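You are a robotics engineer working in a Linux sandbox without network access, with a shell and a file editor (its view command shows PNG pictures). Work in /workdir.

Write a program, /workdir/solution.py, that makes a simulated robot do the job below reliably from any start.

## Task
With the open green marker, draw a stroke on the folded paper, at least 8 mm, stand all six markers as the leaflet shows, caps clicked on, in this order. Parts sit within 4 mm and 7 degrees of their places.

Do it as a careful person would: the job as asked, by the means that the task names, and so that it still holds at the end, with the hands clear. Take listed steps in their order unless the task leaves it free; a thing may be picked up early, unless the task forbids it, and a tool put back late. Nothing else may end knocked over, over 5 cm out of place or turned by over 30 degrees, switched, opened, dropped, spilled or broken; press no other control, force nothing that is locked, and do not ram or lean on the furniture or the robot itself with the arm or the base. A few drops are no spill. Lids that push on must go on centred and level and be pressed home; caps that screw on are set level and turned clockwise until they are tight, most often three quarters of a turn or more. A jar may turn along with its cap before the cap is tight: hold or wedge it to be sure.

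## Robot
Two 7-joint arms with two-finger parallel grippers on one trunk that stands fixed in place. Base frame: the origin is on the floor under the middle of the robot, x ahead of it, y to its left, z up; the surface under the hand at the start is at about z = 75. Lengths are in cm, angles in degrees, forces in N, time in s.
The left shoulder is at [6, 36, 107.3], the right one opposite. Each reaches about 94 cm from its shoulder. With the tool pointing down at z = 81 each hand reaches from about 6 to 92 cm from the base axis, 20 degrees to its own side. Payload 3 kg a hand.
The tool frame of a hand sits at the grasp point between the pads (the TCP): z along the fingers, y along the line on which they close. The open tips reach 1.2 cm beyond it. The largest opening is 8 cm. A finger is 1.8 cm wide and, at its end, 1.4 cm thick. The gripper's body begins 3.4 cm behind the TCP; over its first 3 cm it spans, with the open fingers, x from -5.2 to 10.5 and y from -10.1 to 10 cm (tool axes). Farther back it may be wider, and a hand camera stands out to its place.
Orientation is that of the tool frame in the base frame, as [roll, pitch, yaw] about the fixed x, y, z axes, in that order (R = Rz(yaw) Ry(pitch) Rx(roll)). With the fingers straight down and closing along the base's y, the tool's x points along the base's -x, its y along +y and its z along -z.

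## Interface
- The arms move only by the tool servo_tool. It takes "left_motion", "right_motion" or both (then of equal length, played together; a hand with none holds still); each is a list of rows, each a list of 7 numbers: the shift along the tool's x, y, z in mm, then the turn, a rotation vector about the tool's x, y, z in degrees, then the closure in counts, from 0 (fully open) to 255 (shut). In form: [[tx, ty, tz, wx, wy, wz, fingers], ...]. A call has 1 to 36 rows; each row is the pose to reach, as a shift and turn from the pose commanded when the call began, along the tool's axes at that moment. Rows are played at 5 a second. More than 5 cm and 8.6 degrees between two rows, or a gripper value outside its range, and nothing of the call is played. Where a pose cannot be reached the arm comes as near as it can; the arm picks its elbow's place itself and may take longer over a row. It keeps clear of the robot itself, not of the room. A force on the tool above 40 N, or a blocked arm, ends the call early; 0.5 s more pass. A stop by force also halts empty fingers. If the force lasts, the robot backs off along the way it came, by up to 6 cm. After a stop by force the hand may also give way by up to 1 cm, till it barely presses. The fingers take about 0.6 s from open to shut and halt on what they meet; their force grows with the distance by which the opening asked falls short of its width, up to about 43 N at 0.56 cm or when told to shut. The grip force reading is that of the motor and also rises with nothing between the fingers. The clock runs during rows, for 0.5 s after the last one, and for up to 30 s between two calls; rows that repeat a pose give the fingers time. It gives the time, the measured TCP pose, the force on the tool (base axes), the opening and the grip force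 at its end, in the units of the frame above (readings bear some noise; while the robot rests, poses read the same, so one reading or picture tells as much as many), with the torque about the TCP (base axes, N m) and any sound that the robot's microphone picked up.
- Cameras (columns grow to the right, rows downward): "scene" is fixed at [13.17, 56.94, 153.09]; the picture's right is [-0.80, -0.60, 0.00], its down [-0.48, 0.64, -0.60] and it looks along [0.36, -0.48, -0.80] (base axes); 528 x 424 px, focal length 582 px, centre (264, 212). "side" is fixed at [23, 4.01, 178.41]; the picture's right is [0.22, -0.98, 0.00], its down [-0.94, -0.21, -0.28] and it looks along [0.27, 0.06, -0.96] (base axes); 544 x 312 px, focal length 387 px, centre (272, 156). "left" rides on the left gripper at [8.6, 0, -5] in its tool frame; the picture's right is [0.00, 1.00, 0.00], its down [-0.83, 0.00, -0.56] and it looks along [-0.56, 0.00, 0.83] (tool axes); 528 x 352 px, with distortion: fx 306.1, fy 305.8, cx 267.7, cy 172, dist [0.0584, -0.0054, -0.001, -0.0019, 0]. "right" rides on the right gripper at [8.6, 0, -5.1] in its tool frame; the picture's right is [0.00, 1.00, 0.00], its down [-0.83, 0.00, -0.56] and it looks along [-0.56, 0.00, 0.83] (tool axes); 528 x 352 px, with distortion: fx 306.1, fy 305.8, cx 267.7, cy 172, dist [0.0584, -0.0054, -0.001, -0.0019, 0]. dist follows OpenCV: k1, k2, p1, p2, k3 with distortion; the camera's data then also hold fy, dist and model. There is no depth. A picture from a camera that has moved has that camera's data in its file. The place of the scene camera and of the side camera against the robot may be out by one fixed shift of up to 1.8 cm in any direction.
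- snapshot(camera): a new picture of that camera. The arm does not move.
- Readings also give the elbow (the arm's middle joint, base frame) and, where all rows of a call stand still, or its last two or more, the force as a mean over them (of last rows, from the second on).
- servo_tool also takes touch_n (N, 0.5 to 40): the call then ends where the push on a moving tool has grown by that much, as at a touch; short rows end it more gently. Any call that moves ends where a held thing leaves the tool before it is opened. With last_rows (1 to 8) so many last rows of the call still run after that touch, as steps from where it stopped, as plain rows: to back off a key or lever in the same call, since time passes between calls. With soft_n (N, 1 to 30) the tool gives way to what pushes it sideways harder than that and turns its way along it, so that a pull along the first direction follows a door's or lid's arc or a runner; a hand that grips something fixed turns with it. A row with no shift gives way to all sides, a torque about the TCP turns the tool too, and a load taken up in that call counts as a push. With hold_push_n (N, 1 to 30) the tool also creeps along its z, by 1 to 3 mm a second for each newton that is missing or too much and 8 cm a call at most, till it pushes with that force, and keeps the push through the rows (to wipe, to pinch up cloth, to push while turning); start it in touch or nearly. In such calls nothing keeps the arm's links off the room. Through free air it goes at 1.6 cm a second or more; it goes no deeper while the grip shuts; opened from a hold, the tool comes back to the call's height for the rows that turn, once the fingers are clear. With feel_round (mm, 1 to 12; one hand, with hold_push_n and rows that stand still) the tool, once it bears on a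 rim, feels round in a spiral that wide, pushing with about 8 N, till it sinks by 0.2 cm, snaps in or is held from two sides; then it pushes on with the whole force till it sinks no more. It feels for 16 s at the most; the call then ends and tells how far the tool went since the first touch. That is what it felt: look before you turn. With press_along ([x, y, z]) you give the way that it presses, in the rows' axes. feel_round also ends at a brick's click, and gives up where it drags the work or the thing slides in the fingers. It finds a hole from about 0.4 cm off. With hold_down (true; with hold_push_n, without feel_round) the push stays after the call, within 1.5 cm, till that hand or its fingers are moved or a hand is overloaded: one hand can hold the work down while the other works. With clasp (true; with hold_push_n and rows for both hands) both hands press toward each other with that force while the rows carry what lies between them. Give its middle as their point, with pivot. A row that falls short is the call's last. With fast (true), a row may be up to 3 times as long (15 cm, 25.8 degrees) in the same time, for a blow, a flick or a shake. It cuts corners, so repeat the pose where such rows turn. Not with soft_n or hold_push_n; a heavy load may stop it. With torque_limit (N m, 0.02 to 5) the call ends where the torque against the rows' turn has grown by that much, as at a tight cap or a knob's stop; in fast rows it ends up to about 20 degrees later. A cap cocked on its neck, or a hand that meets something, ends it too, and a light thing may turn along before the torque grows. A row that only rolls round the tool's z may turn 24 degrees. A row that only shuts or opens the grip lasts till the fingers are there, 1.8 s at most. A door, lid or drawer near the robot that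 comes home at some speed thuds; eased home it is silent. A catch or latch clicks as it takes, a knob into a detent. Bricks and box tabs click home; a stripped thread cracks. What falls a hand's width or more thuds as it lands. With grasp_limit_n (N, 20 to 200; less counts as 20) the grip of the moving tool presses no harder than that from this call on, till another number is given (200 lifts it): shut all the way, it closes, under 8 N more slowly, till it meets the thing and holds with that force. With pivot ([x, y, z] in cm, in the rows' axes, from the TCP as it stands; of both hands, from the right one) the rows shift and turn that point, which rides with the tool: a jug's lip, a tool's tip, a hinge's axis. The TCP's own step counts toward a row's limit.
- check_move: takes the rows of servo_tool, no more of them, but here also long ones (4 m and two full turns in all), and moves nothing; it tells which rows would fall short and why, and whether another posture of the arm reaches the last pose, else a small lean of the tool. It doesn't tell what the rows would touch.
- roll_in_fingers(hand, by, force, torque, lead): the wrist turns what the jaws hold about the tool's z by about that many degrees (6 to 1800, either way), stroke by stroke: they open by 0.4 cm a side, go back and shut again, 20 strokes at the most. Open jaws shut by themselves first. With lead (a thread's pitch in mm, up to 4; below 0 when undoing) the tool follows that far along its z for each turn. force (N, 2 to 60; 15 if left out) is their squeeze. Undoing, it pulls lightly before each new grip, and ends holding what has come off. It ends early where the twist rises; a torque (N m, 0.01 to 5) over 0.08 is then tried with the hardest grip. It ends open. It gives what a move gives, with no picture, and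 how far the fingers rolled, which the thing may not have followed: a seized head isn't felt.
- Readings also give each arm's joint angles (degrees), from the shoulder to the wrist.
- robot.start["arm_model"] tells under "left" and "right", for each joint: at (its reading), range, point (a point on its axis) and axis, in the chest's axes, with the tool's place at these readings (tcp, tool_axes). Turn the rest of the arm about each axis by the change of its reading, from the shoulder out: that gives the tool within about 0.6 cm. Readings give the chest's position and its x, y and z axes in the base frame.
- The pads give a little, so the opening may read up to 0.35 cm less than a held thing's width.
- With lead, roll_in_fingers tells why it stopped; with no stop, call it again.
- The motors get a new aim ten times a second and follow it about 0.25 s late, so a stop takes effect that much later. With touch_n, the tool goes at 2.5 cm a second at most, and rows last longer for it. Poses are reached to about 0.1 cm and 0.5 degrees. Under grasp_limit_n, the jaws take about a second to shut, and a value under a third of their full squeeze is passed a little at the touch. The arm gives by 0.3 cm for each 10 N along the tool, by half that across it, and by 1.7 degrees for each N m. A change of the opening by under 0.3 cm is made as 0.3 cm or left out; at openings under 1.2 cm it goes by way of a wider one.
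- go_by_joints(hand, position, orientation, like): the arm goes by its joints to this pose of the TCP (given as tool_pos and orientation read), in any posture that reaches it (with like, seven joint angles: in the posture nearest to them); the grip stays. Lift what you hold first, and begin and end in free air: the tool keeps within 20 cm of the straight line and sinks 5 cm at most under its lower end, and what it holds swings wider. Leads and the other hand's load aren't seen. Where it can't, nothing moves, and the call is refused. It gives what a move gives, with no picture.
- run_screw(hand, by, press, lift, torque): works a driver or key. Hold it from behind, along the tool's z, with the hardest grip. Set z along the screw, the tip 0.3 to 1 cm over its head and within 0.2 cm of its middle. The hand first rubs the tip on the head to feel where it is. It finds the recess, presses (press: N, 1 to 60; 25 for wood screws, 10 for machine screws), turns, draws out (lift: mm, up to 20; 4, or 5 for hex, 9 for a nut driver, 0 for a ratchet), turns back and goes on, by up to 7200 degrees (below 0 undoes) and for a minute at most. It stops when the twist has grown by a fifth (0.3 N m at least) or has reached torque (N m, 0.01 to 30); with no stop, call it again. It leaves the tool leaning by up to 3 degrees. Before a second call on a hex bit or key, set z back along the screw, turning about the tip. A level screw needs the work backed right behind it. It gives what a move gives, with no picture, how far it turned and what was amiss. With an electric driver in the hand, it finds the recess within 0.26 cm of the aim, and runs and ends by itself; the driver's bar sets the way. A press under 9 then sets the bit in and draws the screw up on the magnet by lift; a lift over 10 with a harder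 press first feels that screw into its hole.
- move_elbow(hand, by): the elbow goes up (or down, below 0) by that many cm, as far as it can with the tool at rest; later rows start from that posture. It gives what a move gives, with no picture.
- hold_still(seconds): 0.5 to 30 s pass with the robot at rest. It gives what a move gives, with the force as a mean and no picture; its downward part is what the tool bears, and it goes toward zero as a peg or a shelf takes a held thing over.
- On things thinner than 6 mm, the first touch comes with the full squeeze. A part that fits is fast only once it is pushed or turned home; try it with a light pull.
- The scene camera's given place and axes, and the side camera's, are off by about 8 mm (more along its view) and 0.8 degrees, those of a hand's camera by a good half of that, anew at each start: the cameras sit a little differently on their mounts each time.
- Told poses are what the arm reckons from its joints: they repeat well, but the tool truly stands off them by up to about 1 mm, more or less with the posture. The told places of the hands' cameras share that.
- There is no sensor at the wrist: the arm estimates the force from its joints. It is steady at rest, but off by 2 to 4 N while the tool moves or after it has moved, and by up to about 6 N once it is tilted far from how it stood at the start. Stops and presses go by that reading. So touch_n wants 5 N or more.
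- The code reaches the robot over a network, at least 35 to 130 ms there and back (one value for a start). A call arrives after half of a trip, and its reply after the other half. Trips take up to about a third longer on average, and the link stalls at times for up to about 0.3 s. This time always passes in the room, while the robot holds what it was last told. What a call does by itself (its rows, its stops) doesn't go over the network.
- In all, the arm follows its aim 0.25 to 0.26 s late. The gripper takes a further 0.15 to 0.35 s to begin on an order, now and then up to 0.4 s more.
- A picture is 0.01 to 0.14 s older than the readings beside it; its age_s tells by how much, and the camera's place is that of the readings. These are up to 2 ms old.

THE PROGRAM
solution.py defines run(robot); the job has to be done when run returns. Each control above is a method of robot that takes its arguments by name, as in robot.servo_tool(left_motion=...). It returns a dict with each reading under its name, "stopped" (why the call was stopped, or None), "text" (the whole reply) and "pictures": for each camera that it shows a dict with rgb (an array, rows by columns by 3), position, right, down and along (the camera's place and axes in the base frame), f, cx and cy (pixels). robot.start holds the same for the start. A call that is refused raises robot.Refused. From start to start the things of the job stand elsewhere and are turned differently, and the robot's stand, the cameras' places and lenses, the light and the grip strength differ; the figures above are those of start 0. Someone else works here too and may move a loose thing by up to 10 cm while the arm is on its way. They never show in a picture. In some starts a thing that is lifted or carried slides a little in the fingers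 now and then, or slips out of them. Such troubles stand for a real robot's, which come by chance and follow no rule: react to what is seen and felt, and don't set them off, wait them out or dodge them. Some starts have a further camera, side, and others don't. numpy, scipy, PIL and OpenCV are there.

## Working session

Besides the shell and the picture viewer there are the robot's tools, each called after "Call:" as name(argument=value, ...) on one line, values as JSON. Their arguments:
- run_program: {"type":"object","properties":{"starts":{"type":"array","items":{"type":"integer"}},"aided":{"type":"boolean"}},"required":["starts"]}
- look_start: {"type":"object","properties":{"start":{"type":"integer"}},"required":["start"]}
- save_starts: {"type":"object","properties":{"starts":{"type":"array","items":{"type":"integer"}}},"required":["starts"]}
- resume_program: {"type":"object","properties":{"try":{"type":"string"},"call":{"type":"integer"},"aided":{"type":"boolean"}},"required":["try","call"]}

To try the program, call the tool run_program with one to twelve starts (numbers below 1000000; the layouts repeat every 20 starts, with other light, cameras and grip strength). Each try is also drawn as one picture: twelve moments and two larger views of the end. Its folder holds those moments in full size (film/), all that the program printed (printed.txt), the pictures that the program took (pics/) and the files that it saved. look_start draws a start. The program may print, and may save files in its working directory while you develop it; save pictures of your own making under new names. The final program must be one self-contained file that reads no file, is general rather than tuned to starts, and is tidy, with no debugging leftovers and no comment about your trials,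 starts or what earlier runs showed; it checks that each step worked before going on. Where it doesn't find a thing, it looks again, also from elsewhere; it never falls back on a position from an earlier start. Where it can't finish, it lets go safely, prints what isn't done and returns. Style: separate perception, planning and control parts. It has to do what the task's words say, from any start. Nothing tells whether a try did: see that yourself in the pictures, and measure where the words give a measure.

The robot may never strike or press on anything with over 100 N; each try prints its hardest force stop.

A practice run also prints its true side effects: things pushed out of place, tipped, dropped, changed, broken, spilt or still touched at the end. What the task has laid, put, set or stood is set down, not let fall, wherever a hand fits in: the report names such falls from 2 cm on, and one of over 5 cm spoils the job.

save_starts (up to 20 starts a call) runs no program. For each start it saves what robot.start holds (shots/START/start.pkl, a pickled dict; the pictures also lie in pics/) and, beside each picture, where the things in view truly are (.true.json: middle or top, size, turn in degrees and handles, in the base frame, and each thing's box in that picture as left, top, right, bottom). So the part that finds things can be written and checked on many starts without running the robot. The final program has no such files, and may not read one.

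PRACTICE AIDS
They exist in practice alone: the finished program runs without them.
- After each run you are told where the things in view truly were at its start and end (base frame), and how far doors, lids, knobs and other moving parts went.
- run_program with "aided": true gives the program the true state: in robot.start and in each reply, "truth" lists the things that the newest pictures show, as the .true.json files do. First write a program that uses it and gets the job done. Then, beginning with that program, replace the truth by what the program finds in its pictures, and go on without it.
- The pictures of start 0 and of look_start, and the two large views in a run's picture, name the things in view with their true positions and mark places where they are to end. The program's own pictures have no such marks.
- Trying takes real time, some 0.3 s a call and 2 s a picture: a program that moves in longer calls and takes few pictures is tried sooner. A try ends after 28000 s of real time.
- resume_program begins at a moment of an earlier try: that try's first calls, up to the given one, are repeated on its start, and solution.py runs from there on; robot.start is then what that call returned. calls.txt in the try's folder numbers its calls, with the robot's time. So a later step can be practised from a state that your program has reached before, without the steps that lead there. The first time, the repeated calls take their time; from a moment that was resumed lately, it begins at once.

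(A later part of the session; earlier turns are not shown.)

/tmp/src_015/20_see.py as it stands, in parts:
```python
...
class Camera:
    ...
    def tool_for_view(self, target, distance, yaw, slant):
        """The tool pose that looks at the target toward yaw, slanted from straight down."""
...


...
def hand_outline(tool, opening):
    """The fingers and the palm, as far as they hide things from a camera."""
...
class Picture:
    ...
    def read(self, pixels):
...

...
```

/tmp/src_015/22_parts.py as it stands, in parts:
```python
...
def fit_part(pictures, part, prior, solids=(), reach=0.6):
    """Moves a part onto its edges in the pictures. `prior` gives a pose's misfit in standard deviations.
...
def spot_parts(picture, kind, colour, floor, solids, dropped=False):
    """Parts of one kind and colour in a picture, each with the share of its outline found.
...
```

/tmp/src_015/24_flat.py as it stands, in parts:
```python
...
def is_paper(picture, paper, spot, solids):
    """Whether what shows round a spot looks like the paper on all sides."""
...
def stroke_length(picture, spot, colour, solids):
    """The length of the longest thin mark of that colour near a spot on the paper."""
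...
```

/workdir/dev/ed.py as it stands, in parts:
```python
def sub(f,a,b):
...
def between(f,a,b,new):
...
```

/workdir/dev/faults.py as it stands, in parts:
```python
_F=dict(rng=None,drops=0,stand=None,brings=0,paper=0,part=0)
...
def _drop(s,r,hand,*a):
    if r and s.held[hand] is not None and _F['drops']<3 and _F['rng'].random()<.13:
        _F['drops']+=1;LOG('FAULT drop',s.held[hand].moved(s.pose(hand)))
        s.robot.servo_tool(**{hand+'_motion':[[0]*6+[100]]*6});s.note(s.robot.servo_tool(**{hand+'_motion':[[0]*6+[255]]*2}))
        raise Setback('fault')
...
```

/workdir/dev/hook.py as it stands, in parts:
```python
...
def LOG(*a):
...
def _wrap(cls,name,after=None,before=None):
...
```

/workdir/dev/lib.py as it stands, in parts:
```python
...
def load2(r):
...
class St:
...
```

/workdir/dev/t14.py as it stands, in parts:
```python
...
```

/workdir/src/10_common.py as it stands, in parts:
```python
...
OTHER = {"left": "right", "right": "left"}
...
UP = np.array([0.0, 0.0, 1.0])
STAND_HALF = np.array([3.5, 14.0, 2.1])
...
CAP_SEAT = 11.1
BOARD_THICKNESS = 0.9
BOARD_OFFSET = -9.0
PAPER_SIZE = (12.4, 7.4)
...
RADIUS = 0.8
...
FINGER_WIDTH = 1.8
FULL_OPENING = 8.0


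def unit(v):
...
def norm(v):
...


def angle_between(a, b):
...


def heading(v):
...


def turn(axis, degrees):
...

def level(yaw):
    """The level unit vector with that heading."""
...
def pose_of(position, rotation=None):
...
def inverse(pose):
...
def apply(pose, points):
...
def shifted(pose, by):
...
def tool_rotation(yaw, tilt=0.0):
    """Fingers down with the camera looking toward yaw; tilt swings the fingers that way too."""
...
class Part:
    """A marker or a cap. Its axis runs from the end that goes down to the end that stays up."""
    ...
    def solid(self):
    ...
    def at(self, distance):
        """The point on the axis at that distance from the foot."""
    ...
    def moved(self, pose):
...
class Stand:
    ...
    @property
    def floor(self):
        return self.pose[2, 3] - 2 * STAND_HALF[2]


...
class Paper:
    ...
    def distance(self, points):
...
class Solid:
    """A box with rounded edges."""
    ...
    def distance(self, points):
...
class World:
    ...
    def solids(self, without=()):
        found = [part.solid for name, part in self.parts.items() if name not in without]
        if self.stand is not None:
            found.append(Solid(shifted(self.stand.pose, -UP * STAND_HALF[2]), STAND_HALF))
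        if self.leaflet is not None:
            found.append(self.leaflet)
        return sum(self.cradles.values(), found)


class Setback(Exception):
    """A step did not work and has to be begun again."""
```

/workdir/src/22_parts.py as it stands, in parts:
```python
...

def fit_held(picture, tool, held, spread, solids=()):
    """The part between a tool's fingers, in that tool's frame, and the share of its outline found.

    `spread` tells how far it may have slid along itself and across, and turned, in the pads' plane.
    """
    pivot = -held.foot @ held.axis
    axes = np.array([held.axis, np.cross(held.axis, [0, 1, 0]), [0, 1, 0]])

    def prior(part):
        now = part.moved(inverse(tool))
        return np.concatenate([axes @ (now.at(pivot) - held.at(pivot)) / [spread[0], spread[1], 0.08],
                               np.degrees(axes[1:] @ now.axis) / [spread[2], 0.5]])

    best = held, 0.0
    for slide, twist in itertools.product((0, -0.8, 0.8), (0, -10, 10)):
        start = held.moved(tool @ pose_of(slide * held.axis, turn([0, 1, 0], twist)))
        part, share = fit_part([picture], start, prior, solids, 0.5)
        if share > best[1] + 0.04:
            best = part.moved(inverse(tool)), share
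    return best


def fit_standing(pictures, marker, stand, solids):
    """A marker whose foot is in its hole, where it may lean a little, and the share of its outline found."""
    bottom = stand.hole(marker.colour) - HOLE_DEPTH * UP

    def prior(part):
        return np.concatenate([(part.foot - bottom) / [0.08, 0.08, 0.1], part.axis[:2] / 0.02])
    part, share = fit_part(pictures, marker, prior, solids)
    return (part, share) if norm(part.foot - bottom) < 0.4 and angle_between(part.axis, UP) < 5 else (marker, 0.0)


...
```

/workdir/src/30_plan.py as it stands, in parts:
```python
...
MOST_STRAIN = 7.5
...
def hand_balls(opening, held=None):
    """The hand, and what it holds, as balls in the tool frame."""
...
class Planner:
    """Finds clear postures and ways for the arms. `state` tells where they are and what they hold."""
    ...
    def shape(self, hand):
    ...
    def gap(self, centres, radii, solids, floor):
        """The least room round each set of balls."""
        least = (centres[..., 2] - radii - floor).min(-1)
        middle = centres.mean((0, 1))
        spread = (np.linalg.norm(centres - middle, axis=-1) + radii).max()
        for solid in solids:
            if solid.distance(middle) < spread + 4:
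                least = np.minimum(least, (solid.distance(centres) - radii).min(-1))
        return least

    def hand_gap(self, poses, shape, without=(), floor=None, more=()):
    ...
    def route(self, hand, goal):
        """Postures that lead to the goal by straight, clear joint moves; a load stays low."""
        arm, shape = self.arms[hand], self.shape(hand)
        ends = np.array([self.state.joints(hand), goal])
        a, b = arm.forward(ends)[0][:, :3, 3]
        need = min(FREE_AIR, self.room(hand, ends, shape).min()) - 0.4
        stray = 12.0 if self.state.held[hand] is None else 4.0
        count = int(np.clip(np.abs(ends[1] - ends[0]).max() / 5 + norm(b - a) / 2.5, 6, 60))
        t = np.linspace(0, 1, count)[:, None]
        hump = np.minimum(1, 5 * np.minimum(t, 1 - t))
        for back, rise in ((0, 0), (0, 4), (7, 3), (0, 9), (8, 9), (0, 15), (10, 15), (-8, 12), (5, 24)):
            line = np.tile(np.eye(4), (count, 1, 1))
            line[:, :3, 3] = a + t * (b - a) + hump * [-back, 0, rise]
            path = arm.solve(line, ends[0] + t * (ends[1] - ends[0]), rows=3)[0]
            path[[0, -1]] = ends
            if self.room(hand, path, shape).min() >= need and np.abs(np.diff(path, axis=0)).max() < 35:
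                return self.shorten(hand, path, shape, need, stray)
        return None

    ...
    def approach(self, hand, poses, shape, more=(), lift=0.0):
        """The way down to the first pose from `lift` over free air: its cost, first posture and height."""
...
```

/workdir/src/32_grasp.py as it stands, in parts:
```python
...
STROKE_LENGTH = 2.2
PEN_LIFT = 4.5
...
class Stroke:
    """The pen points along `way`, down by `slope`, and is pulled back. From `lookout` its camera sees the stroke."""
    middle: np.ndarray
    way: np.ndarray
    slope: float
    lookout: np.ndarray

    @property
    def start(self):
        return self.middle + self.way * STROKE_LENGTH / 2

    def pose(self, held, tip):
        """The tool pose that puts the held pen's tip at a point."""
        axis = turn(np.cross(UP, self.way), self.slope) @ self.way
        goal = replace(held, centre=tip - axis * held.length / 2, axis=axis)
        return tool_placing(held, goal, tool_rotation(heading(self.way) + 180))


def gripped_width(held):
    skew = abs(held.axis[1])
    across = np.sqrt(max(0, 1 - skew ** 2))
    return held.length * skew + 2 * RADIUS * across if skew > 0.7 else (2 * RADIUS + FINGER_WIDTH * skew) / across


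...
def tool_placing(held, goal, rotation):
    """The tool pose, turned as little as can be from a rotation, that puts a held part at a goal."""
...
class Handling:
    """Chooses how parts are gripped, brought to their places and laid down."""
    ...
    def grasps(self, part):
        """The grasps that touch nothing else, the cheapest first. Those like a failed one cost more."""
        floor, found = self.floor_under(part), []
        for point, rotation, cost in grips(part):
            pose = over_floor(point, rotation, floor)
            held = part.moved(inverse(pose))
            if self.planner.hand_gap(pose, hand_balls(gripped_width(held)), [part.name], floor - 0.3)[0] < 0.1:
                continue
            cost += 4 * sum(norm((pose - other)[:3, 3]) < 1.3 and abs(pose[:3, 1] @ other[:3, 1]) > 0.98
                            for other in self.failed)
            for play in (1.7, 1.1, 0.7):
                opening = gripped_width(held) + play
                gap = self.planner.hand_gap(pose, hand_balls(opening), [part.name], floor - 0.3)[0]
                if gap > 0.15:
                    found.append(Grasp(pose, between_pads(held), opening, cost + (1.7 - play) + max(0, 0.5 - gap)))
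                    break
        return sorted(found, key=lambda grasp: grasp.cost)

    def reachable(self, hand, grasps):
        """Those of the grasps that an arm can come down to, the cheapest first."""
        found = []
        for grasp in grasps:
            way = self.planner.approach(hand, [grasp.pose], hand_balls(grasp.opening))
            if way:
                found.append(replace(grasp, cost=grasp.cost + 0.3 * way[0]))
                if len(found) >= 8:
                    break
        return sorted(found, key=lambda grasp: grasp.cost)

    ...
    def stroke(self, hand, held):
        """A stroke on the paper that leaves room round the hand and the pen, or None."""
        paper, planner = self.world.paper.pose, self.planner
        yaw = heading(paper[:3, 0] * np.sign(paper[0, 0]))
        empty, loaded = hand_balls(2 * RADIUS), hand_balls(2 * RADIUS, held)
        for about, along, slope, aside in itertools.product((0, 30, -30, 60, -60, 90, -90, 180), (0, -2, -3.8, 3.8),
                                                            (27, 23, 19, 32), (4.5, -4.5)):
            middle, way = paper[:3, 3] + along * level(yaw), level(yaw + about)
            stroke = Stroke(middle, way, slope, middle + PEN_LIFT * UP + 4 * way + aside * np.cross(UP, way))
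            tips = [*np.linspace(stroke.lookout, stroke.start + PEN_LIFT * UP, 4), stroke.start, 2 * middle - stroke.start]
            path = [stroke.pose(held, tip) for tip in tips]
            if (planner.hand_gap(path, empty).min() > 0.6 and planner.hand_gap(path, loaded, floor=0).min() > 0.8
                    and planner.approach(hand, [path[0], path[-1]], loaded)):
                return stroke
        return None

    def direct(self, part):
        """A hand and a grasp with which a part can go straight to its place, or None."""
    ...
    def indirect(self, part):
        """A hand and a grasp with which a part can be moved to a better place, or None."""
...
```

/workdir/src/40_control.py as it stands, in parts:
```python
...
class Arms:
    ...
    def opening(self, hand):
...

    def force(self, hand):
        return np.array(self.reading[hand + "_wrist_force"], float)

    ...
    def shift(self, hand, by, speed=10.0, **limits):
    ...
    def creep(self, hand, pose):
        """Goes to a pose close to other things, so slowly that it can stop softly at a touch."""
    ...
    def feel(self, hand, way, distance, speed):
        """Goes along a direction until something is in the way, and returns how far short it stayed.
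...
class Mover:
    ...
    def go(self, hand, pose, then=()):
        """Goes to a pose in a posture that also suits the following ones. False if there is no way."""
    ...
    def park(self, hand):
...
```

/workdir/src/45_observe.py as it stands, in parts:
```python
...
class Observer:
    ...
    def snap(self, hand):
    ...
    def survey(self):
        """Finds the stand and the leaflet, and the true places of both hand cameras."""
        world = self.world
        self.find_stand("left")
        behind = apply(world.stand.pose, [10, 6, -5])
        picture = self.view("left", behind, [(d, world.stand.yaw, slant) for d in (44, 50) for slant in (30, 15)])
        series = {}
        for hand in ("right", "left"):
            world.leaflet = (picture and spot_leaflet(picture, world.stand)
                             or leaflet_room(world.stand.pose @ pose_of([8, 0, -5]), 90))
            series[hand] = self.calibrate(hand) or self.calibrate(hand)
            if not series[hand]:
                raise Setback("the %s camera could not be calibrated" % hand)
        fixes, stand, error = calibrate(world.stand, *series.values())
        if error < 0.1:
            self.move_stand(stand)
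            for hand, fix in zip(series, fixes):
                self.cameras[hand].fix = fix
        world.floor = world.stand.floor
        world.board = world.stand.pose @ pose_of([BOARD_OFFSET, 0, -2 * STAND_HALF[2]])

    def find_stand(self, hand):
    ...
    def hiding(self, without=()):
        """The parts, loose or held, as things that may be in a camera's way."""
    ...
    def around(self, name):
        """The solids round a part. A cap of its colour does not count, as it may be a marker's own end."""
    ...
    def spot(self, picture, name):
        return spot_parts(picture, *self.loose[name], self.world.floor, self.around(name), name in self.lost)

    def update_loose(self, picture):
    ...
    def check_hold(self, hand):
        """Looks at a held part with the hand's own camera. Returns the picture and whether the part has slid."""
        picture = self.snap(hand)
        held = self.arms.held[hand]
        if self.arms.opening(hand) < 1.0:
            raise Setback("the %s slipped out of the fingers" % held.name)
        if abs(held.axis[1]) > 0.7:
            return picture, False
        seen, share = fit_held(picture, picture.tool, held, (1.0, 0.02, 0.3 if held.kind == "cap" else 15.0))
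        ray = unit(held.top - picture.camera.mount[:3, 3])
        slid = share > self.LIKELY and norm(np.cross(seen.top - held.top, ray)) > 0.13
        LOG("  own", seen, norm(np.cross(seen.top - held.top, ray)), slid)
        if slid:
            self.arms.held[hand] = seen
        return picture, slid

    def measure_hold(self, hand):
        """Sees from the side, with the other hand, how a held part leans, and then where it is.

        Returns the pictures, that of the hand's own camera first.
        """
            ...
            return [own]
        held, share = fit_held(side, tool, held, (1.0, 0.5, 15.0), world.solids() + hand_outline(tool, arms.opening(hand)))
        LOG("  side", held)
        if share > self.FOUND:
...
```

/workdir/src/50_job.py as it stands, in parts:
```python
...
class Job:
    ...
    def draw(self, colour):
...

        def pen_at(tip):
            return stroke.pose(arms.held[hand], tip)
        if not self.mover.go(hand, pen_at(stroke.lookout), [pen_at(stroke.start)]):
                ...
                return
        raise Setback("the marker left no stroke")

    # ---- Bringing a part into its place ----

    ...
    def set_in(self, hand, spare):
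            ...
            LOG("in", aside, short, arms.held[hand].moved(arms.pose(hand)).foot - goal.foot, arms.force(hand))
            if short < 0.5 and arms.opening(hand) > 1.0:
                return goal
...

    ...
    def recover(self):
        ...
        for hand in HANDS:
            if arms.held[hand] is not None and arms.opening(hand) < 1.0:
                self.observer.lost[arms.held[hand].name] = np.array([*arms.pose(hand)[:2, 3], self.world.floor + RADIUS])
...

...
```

View /tmp/a.png

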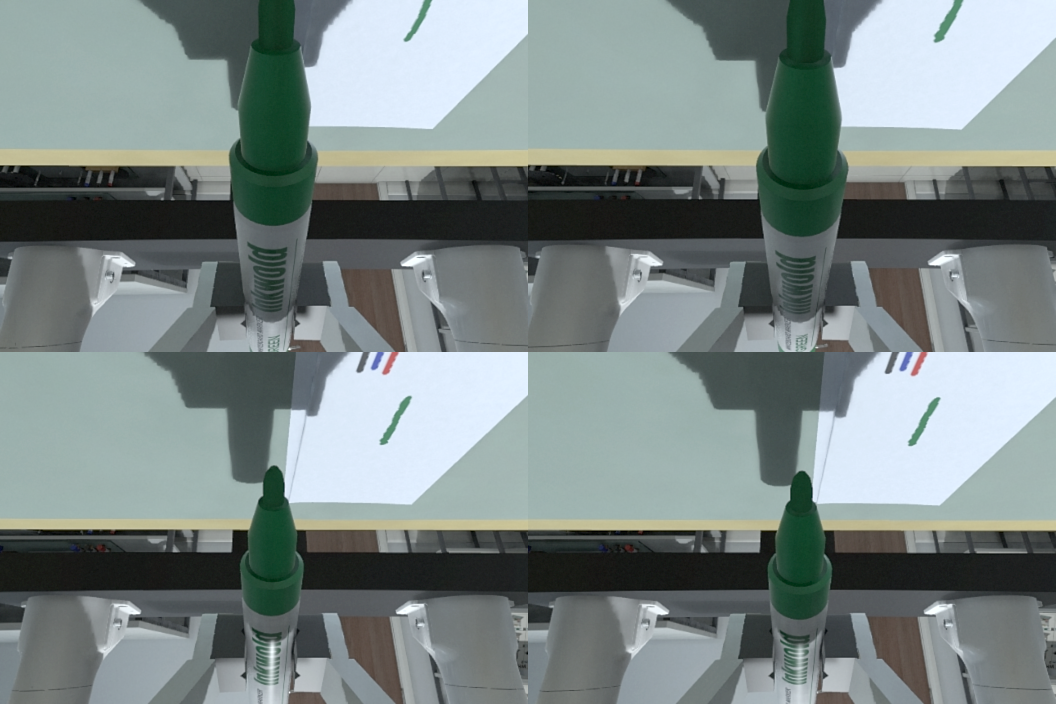

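```bash
cd /workdir && cat > /tmp/e.py <<'E'
exec(open('/workdir/dev/ed.py').read())
# lookout
between('32_grasp.py','''    """The pen points along''','def gripped_width','''    """The pen points along `way` and down by `slope`, and is pulled back. It steps `aside` to uncover the stroke."""
    middle: np.ndarray
    way: np.ndarray
    slope: float
    aside: float

    def pose(self, held, height):
        """The tool pose with the held pen's tip at that height over the beginning of the stroke."""
        axis = turn(np.cross(UP, self.way), self.slope) @ self.way
        tip = self.middle + self.way * STROKE_LENGTH / 2 + height * UP
        goal = replace(held, centre=tip - axis * held.length / 2, axis=axis)
        return tool_placing(held, goal, tool_rotation(heading(self.way) + 180))

    def lookout(self, held):
        """The tool pose from which the hand's camera sees the stroke."""
        pose = self.pose(held, PEN_LIFT)
        eye, ray = apply(pose, CAMERA_PLACE), pose[:3, :3] @ [-0.33, 0, 1]
        seen = eye + ray * (self.middle[2] - eye[2]) / ray[2]
        return shifted(pose, self.middle - seen + self.aside * np.cross(UP, self.way))


''')
between('32_grasp.py','            middle, way = paper[:3, 3] + along','            if (planner.hand_gap(path, empty)','''            stroke = Stroke(paper[:3, 3] + along * level(yaw), level(yaw + about), slope, aside)
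            start = stroke.pose(held, 0.0)
            path = [*np.linspace(stroke.lookout(held), stroke.pose(held, PEN_LIFT), 4),
                    start, shifted(start, -STROKE_LENGTH * stroke.way)]
''')
sub('10_common.py','FULL_OPENING = 8.0\n','FULL_OPENING = 8.0\nCAMERA_PLACE = (8.6, 0.0, -5.0)\n')
between('50_job.py','\n        def pen_at(tip):','        raise Setback("the marker left no stroke")','''        if not self.mover.go(hand, stroke.lookout(arms.held[hand]), [stroke.pose(arms.held[hand], 0.0)]):
            raise Setback("there is no way to the paper")
        picture, slid = observer.check_hold(hand)
        for depth in (0.08, 0.23, 0.38):
            if not is_paper(picture, self.world.paper, stroke.middle, observer.hiding()):
                raise Setback("the paper is no longer where it was")
            if slid:
                observer.measure_hold(hand)
                self.mover.park(OTHER[hand])
            self.pull_pen(hand, stroke, depth)
            picture, slid = observer.check_hold(hand)
            if stroke_length(picture, stroke.middle, colour, observer.hiding()) > self.SHORTEST_STROKE:
                return
''')
sub('50_job.py','''    # ---- Bringing a part''','''    def pull_pen(self, hand, stroke, depth):
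        arms, pen = self.arms, self.arms.held[hand]
        if self.planner.hand_gap(stroke.pose(pen, -depth), hand_balls(2 * RADIUS))[0] < 0:
            raise Setback("the marker has slid in the fingers")
        arms.creep(hand, stroke.pose(pen, PEN_LIFT))
        arms.creep(hand, stroke.pose(pen, 1.0))
        arms.feel(hand, -UP, 1 + depth, 0.8)
        LOG("pen", stroke.slope, pen.moved(arms.pose(hand)).top, arms.force(hand))
        arms.feel(hand, -stroke.way, STROKE_LENGTH, 1.0)
        arms.shift(hand, PEN_LIFT * UP, 3.0)
        arms.creep(hand, stroke.lookout(pen))

    # ---- Bringing a part''')
# fence
sub('10_common.py','BOARD_THICKNESS = 0.9\n','BOARD_HALF = np.array([16.0, 38.0])\nBOARD_THICKNESS = 0.9\n')
sub('10_common.py','''        return sum(self.cradles.values(), found)
''','''        return sum(self.cradles.values(), found)

    def fence(self):
        """The room beside and behind the board that the arms leave to furniture and other things."""
        if self.board is None:
            return []
        depth, width = BOARD_HALF
        boxes = [([0, side * (width + 62), 0], [100, 50, 13]) for side in (-1, 1)]
        boxes += [([depth + 74, 0, 0], [50, 100, 18]), ([depth + 84, 0, 0], [50, 100, 100])]
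        return [Solid(self.board @ pose_of(middle), np.array(half)) for middle, half in boxes]

    def near_board(self, point):
        x, y, _ = apply(inverse(self.board), point)
        return -BOARD_HALF[0] - 4 < x < BOARD_HALF[0] + 14 and abs(y) < BOARD_HALF[1] + 6.5
''')
sub('10_common.py','''        depth, width = BOARD_HALF
        boxes = [([0, side * (width + 62), 0], [100, 50, 13]) for side in (-1, 1)]
        boxes += [([depth + 74, 0, 0], [50, 100, 18]), ([depth + 84, 0, 0], [50, 100, 100])]
        return [Solid(self.board @ pose_of(middle), np.array(half)) for middle, half in boxes]
''','''        return [Solid(self.board @ pose_of([*(BOARD_HALF + margin + 100) * way, 0]), np.array([100, 100, height]))
                for way, margin, height in (((0, -1), 12, 13), ((0, 1), 12, 13), ((1, 0), 24, 18), ((1, 0), 34, 100))]
''')
sub('30_plan.py','''        for solid in solids:
            if solid.distance(middle)''','''        for solid in solids + self.world.fence():
            if solid.distance(middle)''')
sub('45_observe.py','''        return spot_parts(picture, *self.loose[name], self.world.floor, self.around(name), name in self.lost)
''','''        found = spot_parts(picture, *self.loose[name], self.world.floor, self.around(name), name in self.lost)
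        return [(part, share) for part, share in found if self.world.near_board(part.centre)]
''')
sub('45_observe.py','''        self.find_stand("left")
''','''        self.find_stand("left")
        world.board = world.stand.board
''')
sub('45_observe.py','''        world.floor = world.stand.floor
        world.board = world.stand.pose @ pose_of([BOARD_OFFSET, 0, -2 * STAND_HALF[2]])
''','''        world.board = world.stand.board
        world.floor = world.board[2, 3]
''')
sub('10_common.py','''    def floor(self):
        return self.pose[2, 3] - 2 * STAND_HALF[2]
''','''    def board(self):
        """The middle of the board's top face, as long as the stand has not been moved on it."""
        return self.pose @ pose_of([BOARD_OFFSET, 0, -2 * STAND_HALF[2]])
''')
# loads stay over the board
sub('30_plan.py','''        stray = 12.0 if self.state.held[hand] is None else 4.0
''','''        stray, nearest = 12.0, 0.0
        if self.state.held[hand] is not None:
            stray, nearest = 4.0, min(a[0], b[0], self.world.board[0, 3] - BOARD_HALF[0] + 6)
''')
sub('30_plan.py','''[-back, 0, rise]
''','''[-back, 0, rise]
            line[:, 0, 3] = np.maximum(line[:, 0, 3], nearest)
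''')
sub('30_plan.py','a load stays low.','a load stays low and over the board.')
# failed grasps
sub('32_grasp.py','''            cost += 4 * sum(norm((pose - other)[:3, 3]) < 1.3 and abs(pose[:3, 1] @ other[:3, 1]) > 0.98
                            for other in self.failed)
''','''            failures = sum(norm((pose - other)[:3, 3]) < 1.3 and pose[:3, 1] @ other[:3, 1] > 0.98 for other in self.failed)
            if failures > 1:
                continue
            cost += 4 * failures
''')
sub('32_grasp.py','Those like a failed one cost more.','None is tried again that failed twice.')
sub('32_grasp.py','''            if way:
                found.append(replace(grasp''','''            if way and way[0] < MOST_STRAIN - 1:
                found.append(replace(grasp''')
# wide search
between('22_parts.py','def fit_held(','def fit_standing','''def in_fingers(tool, held, spread):
    """The prior of a held part. `spread` tells how far it may have slid along itself and across, and turned."""
    pivot = -held.foot @ held.axis
    axes = np.array([held.axis, np.cross(held.axis, [0, 1, 0]), [0, 1, 0]])

    def prior(part):
        now = part.moved(inverse(tool))
        return np.concatenate([axes @ (now.at(pivot) - held.at(pivot)) / [spread[0], spread[1], 0.08],
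                               np.degrees(axes[1:] @ now.axis) / [spread[2], 0.5]])
    return prior


def slipped(held, slide, twist):
    """A held part after it slid along itself and turned between the pads."""
    return held.moved(pose_of(0, turn([0, 1, 0], twist)) @ pose_of(slide * held.axis))


def fit_held(picture, tool, held, spread, solids=()):
    """The part between a tool's fingers, in that tool's frame, and the share of its outline found."""
    best = held, 0.0
    for slide, twist in itertools.product((0, -0.8, 0.8), (0, -10, 10)):
        part, share = fit_part([picture], slipped(held, slide, twist).moved(tool), in_fingers(tool, held, spread), solids, 0.5)
        if share > best[1] + 0.04:
            best = part.moved(inverse(tool)), share
    return best


def search_held(pictures, tool, held, solids):
    """The likeliest place between a tool's fingers of a part that may have slid and turned a long way."""
    def fit(start):
        part, share = fit_part(pictures, start.moved(tool), in_fingers(tool, start, (1.0, 0.3, 15.0)), solids)
        return part.moved(inverse(tool)), share
    slides = -held.foot @ held.axis - np.arange(0.3, held.length + 0.3, 0.9)
    fits = [fit(slipped(held, slide, twist)) for slide in slides for twist in range(-50, 51, 10)]
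    return max(fits, key=lambda found: found[1])[0]


''')
between('45_observe.py','''        """Looks at a held part with''','''        picture = self.snap(hand)
        held =''','''        """Looks at a held part with the hand's own camera. Returns the picture and whether the part may have slid."""
''')
sub('45_observe.py','''            self.arms.held[hand] = seen
        return picture, slid
''','''            self.arms.held[hand] = seen
        return picture, slid or share <= self.LIKELY
''')
between('45_observe.py','        held, share = fit_held(side,','        LOG("  side"','''        solids = world.solids() + hand_outline(tool, arms.opening(hand))
        held, share = fit_held(side, tool, held, (1.0, 0.5, 15.0), solids)
        if share < 0.7:
            anew = fit_held(side, tool, search_held([own, side], tool, arms.held[hand], solids), (1.0, 0.5, 15.0), solids)
            if anew[1] > max(0.65, share + 0.15):
                held, share = anew
''')
sub('45_observe.py','if self.arms.opening(hand) < 1.0:','if self.arms.is_empty(hand):')
sub('50_job.py','arms.opening(hand) > 1.0','not arms.is_empty(hand)')
sub('50_job.py','arms.opening(hand) < 1.0','arms.is_empty(hand)')
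sub('40_control.py','''    def force(self, hand):''','''    def is_empty(self, hand):
        """Whether the fingers have shut on nothing."""
        return self.opening(hand) < 0.6

    def force(self, hand):''')
E
python3 /tmp/e.py; grep -n "stand.floor" src/*.py; cat > dev/t15.py <<'E'
exec(open('/workdir/dev/lib.py').read())
g=np.random.default_rng(0)
def test(L,i,wrong):
    o,s=L[i-1],L[i];tool=o['tool'];held=o['held'];sol=o['W'].solids()+hand_outline(tool,o['opening'])
    h0=slipped(held,*wrong);t=time.time()
    own=fit_held(o['P'],o['P'].tool,h0,(1,.02,.3 if held.kind=='cap' else 15))[1]
    a,sa=fit_held(s['P'],tool,h0,(1,.5,15),sol)
    b,sb=fit_held(s['P'],tool,search_held([o['P'],s['P']],tool,h0,sol),(1,.5,15),sol)
    print(i,held.name,np.round(wrong,1),'own %.2f narrow %.2f (%.1f) wide %.2f'%(own,sa,norm(a.foot-held.foot),sb),'foot',b.foot-held.foot,'turn %.0f'%angle_between(b.axis,held.axis),'%.0fs'%(time.time()-t))
L=load2('018_start58')
for i in (85,93):test(L,i,(0,0))
L=load2('013_start362')
for i,d in enumerate(L):
    if d['name'].endswith('measure_hold/view'):
        test(L,i,(g.choice([-1,1])*g.uniform(1.5,4),g.uniform(-30,30)) if L[i-1]['held'].kind!='cap' else (g.uniform(-1.3,1.3),g.choice([-1,1])*g.uniform(20,40)))
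E
python3 dev/t15.py
```

```text
85 purple marker [0 0] own 0.09 narrow 0.14 (0.3) wide 0.92 foot [-6.39  0.03  0.19] turn 1 23s
93 purple marker [0 0] own 0.15 narrow 0.00 (0.0) wide 0.92 foot [-3.99  0.04 -8.4 ] turn 39 23s
29 green marker [  2.2 -27.5] own 0.09 narrow 0.00 (3.7) wide 0.91 foot [-0.07 -0.09  0.01] turn 1 19s
38 orange marker [ 1.5 18.8] own 0.72 narrow 0.22 (1.3) wide 0.95 foot [-0.04 -0.08  0.27] turn 2 18s
48 blue marker [ 3.  13.8] own 0.30 narrow 0.15 (1.9) wide 0.92 foot [ 0.08  0.07 -0.12] turn 1 21s
57 red marker [ 2.9 26.1] own 0.49 narrow 0.17 (4.7) wide 0.94 foot [-0.03  0.07 -0.11] turn 0 18s
66 black marker [-1.5 21.4] own 0.15 narrow 0.29 (3.2) wide 0.86 foot [-0.09 -0.1  -0.12] turn 0 19s
75 purple marker [ 1.6 13.8] own 0.84 narrow 0.96 (0.1) wide 0.95 foot [ 0.11  0.03 -0.06] turn 0 19s
86 green cap [ -0.8 -30.8] own 0.98 narrow 0.74 (1.3) wide 1.00 foot [ 0.13 -0.02 -0.24] turn 5 3s
97 orange cap [-0.5 28.5] own 0.23 narrow 0.91 (0.2) wide 0.85 foot [ 0.17 -0.04  0.1 ] turn 1 3s
102 orange cap [ -1.2 -33.4] own 0.98 narrow 0.74 (1.6) wide 0.91 foot [ 0.    0.04 -0.06] turn 2 3s
113 blue cap [  0.4 -32.3] own 0.68 narrow 0.97 (0.2) wide 1.00 foot [-0.1  -0.04 -0.13] turn 1 3s
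124 red cap [ -0.3 -39.6] own 0.90 narrow 0.65 (1.5) wide 0.78 foot [-0.1  -0.06 -0.17] turn 3 3s
135 black cap [ 0.5 33. ] own 0.26 narrow 0.85 (0.1) wide 0.80 foot [ 0.11 -0.06 -0.03] turn 1 3s
```

```bash
cd /workdir && cat > /tmp/a.py <<'E'
exec(open('/workdir/dev/lib.py').read())
for r in sorted(glob.glob('/workdir/runs/013*'))[int(sys.argv[1])::2]:
  L=load2(r.split('/')[-1])
  for i,s in enumerate(L):
    if s['name'].endswith('measure_hold/view') and L[i-1]['held'].kind=='cap':
        o=L[i-1];tool=o['tool'];held=o['held'];sol=o['W'].solids()+hand_outline(tool,o['opening'])
        a,sa=fit_held(s['P'],tool,held,(1,.5,15),sol)
        if sa<.82:
            b,sb=fit_held(s['P'],tool,search_held([o['P'],s['P']],tool,held,sol),(1,.5,15),sol)
            print(r[-4:],held.name,'%.2f %.2f d %.2f %.0f'%(sa,sb,norm(a.foot-b.foot),angle_between(a.axis,b.axis)),end=' | ')
E
python3 /tmp/a.py 0 > /tmp/o0 & python3 /tmp/a.py 1; wait; cat /tmp/o0
```

```text
1132 red cap 0.78 0.78 d 0.05 0 | 1255 green cap 0.79 0.81 d 0.09 2 | 1255 orange cap 0.75 0.67 d 0.07 1 | 1255 orange cap 0.77 0.77 d 0.01 0 | 1255 red cap 0.78 0.96 d 0.19 4 | t362 green cap 0.78 0.95 d 0.16 3 | t362 red cap 0.70 0.78 d 0.18 3 | t509 green cap 0.76 0.76 d 0.03 1 | t509 blue cap 0.81 0.81 d 0.00 0 | t998 green cap 0.81 0.81 d 0.02 0 | 1019 red cap 0.69 0.74 d 0.03 0 | t120 red cap 0.69 0.90 d 0.24 5 | t241 green cap 0.77 0.77 d 0.02 0 | t241 orange cap 0.61 0.73 d 0.43 9 | t630 green cap 0.64 0.68 d 0.21 4 | t630 orange cap 0.81 0.83 d 0.02 0 | t876 orange cap 0.67 0.79 d 0.61 12 | t876 red cap 0.82 1.00 d 0.14 3 | 
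```

```bash
cd /workdir && cat > /tmp/e.py <<'E'
exec(open('/workdir/dev/ed.py').read())
between('45_observe.py','        if share < 0.7:','        LOG("  side"','''        if share < 0.8:
            found = search_held([own, side], tool, arms.held[hand], solids)
            found, its_share = fit_held(side, tool, found, (1.0, 0.5, 15.0), solids)
            if its_share > max(0.65, share + 0.1) and (share < 0.6 or norm(found.foot - held.foot) > 0.8):
                held, share = found, its_share
''')
E
python3 /tmp/e.py; cat >> dev/faults.py <<'E'
def _fslide(s,r,part,hand,*a):
    g=_F['rng'];h=s.arms.held[hand]
    if g.random()<.3:
        w=(g.uniform(-.6,.6),g.uniform(-25,25)) if h.kind=='cap' else (g.uniform(-2.5,2.5),g.uniform(-15,15))
        LOG('FAULT slide',h.name,w);s.arms.held[hand]=slipped(h,*w)
_wrap(Job,'take',_fslide)
E
sed -i "s/_F\['drops'\]<3 and _F\['rng'\].random()<.13/_F['drops']<2 and _F['rng'].random()<(.17 if s.held[hand].kind=='cap' else .04)/" dev/faults.py; python3 dev/t14.py | head -12; python3 dev/t13.py 2>&1 | tail -12 | cut -c1-200; dev/build.sh dev/hook.py dev/faults.py
```

```text
014_start24 orange marker True v0.61/0.15 v0.58/0.21 v0.79/0.18 -0.00/0.00 v0.77/0.23 v0.81/0.35 -0.36/0.07 -0.00/0.00 -0.00/0.39 -0.00/0.30 -0.00/0.00 v0.59/0.15
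014_start24 black marker True v0.74/0.23 v0.81/0.34 v0.82/0.42 v0.79/0.52 v0.77/0.36 -0.22/0.59 -0.00/0.32 -0.00/0.37 -0.00/0.49 -0.00/0.54 -0.00/0.41 v0.72/0.27
014_start26 black marker True v1.00/0.29 v0.80/0.36 v0.79/0.48 v0.78/0.48 -0.29/0.39 -0.12/0.39 -0.00/0.34 -0.00/0.44 -0.00/0.45 -0.00/0.41 -0.00/0.40 v1.00/0.24
014_start29 green marker True v0.59/0.16 v0.59/0.23 v0.77/0.18 -0.42/0.27 -0.71/0.21 v0.66/0.24 -0.49/0.31 -0.00/0.30 -0.18/0.35 -0.00/0.00
014_start29 orange marker True v0.99/0.46 v0.57/0.25 v0.80/0.41 -0.00/0.19 v0.84/0.30 v0.81/0.36 -0.41/0.08 -0.00/0.23 -0.00/0.31 -0.00/0.30
014_start21 blue marker grasp [-0.54  0.    0.76] 0.6s
014_start21 purple marker shove (array([ 9.15, -0.15, -0.2 ]), array([-3.8 ,  0.06, -0.  ])) 2.7s
014_start21 purple marker grasp [ 0.62  0.   -0.19] 3.2s
014_start26 purple marker grasp [-2.69  0.    0.86] 0.6s
014_start29 green marker shove (array([2.49, 1.03, 0.97]), array([-6.28, -2.61,  0.  ])) 0.4s
014_start29 green marker grasp [-0.53  0.    0.83] 1.0s
2375 solution.pyTraceback (most recent call last):
  File "/workdir/dev/t14.py", line 10, in <module>
    ax=np.array([np.cos(np.radians(tilt)),0,-np.sin(np.radians(tilt))]);go(Part('open','green',ax*(6.9-place),ax),(place,tilt))
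                                                                        ~~^^^^^^^^^^^^^^^^^^^^^^^^^^^^^^^^^^^^^^^^^^^^^^^^^^^^^
  File "/workdir/dev/t14.py", line 7, in go
    print(tag,s and (s.middle-W.paper.pose[:3,3],round(heading(s.way)),s.slope,H.planner.hand_gap(s.pose(held,s.start),hand_balls(1.6))),'%.1fs'%(time.time()-t))
                                                                                                              ^^^^^^^
AttributeError: 'Stroke' object has no attribute 'start'
```

```bash
cd /workdir && sed -i 's/s.pose(held,s.start),hand_balls(1.6)))/s.pose(held,0.),hand_balls(1.6)),held.moved(s.lookout(held)).top-s.middle)/' dev/t14.py && python3 dev/t14.py | head -12; cat > dev/t16.py <<'E'
# views and grasps of caps at the board's ends, with the fence
exec(open('/workdir/dev/lib.py').read())
g=np.random.default_rng(int(sys.argv[1]))
for r in sys.argv[2:]:
    L=load2(r);d=[x for x in L if 'put_cap' in x['name']][0];W=d['W'];W.parts={n:p for n,p in W.parts.items() if p.kind!='cap'}
    st=St(d['joints']);pl=Planner(d['start'],W,st);H=Handling(pl);cam=d['P'].camera;out=[]
    def view(hand,target,options):
        for k,o in enumerate(options):
            pose=cam.tool_for_view(target,*o)
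            if pl.hand_gap(pose,pl.shape(hand))[0]>.7 and pl.approach(hand,[pose],pl.shape(hand)):return k
        return 'X'
    for yaw in range(0,360,30):
        c=Part('cap','orange',apply(W.board,[g.uniform(-2,12),-g.uniform(33,36.5),.8]),level(yaw+g.uniform(-10,10)));W.parts[c.name]=c;y=heading(c.axis);across=(y+180)%180-90
        v=[view('right',c.centre,[(dist,across+ab,side*se*sl) for dist in (17,24,30) for sl in (20,8) for ab,se in ((0,1),(40,1),(-40,1),(180,-1))]) for side in (-1,1)]
        v+=[view('right',e,[(dist,y+ab+a,sl) for dist,sl in ((12,56),(12,47),(14,40),(20,38),(24,22)) for a in (0,20,-20)]) for e,ab in ((c.foot,0),(c.top,180))]
        out.append('%d:%s %s'%(yaw,','.join(map(str,v)),'D' if H.direct(c) else 'I' if H.indirect(c) else 'NONE'))
    print(r,W.board[:2,3].round(),' | '.join(out))
E
python3 dev/t16.py 0 013_start362 013_start241 > /tmp/o0 & python3 dev/t16.py 1 013_start509 013_start630; wait; cat /tmp/o0
```

```text
(7.5, 5) (array([0., 0., 0.]), 0, 27, array([0.98]), array([4.14, 4.5 , 4.5 ])) 0.0s
(7.5, 8) (array([0., 0., 0.]), 0, 23, array([0.78]), array([3.77, 4.5 , 4.5 ])) 0.0s
(7.5, 13) None 0.5s
(7.5, 22) None 0.5s
(7.5, -12) (array([0., 0., 0.]), 0, 27, array([1.56]), array([2.55, 4.5 , 4.5 ])) 0.0s
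(10, 5) None 0.4s
(10, -12) (array([0., 0., 0.]), 0, 32, array([0.67]), array([-0.05,  4.5 ,  4.5 ])) 0.0s
(5, 5) (array([0., 0., 0.]), 0, 27, array([2.11]), array([7.74, 4.5 , 4.5 ])) 0.0s
(3, 5) (array([0., 0., 0.]), 0, 27, array([3.02]), array([10.61,  4.5 ,  4.5 ])) 0.0s
(8.4, 5) (array([0., 0., 0.]), 0, 23, array([0.72]), array([2.33, 4.5 , 4.5 ])) 0.0s
(array([-4.  , -0.72,  0.  ]), -21) (array([0., 0., 0.]), -21, 27, array([0.99]), array([5.46, 2.7 , 4.5 ])) 0.0s
(array([ 5.5 , -1.86,  0.  ]), -5) (array([-3.79,  0.3 ,  0.  ]), -5, 27, array([0.93]), array([4.45, 4.16, 4.5 ])) 0.1s
013_start509 [64. -4.] 0:1,0,0,0 D | 30:3,0,0,0 D | 60:3,0,0,0 D | 90:1,0,9,0 D | 120:3,0,1,0 D | 150:3,0,0,0 D | 180:3,0,0,0 D | 210:3,0,0,0 D | 240:3,0,0,2 D | 270:3,0,0,0 D | 300:3,0,0,0 D | 330:1,0,0,0 D
013_start630 [44.  1.] 0:0,0,0,0 D | 30:3,0,0,0 D | 60:1,0,0,0 D | 90:0,0,3,0 D | 120:0,0,1,0 D | 150:2,0,0,0 D | 180:3,0,0,0 D | 210:3,0,0,0 D | 240:1,0,0,0 D | 270:3,0,0,9 D | 300:0,0,0,0 D | 330:3,0,0,0 D
013_start362 [49. -4.] 0:1,0,0,0 D | 30:3,0,0,0 D | 60:1,0,2,0 D | 90:3,0,5,0 D | 120:3,0,0,0 D | 150:1,0,0,0 D | 180:1,0,0,0 D | 210:3,0,0,0 D | 240:1,0,0,2 D | 270:3,0,0,4 D | 300:0,0,0,0 D | 330:2,0,0,0 D
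013_start241 [49. -9.] 0:3,0,0,0 D | 30:3,0,0,0 D | 60:3,0,0,0 D | 90:3,0,1,0 D | 120:2,0,0,0 D | 150:0,0,0,0 D | 180:1,0,0,0 D | 210:3,0,0,0 D | 240:1,0,0,0 D | 270:0,0,0,1 D | 300:0,0,0,1 D | 330:1,0,0,0 D
```

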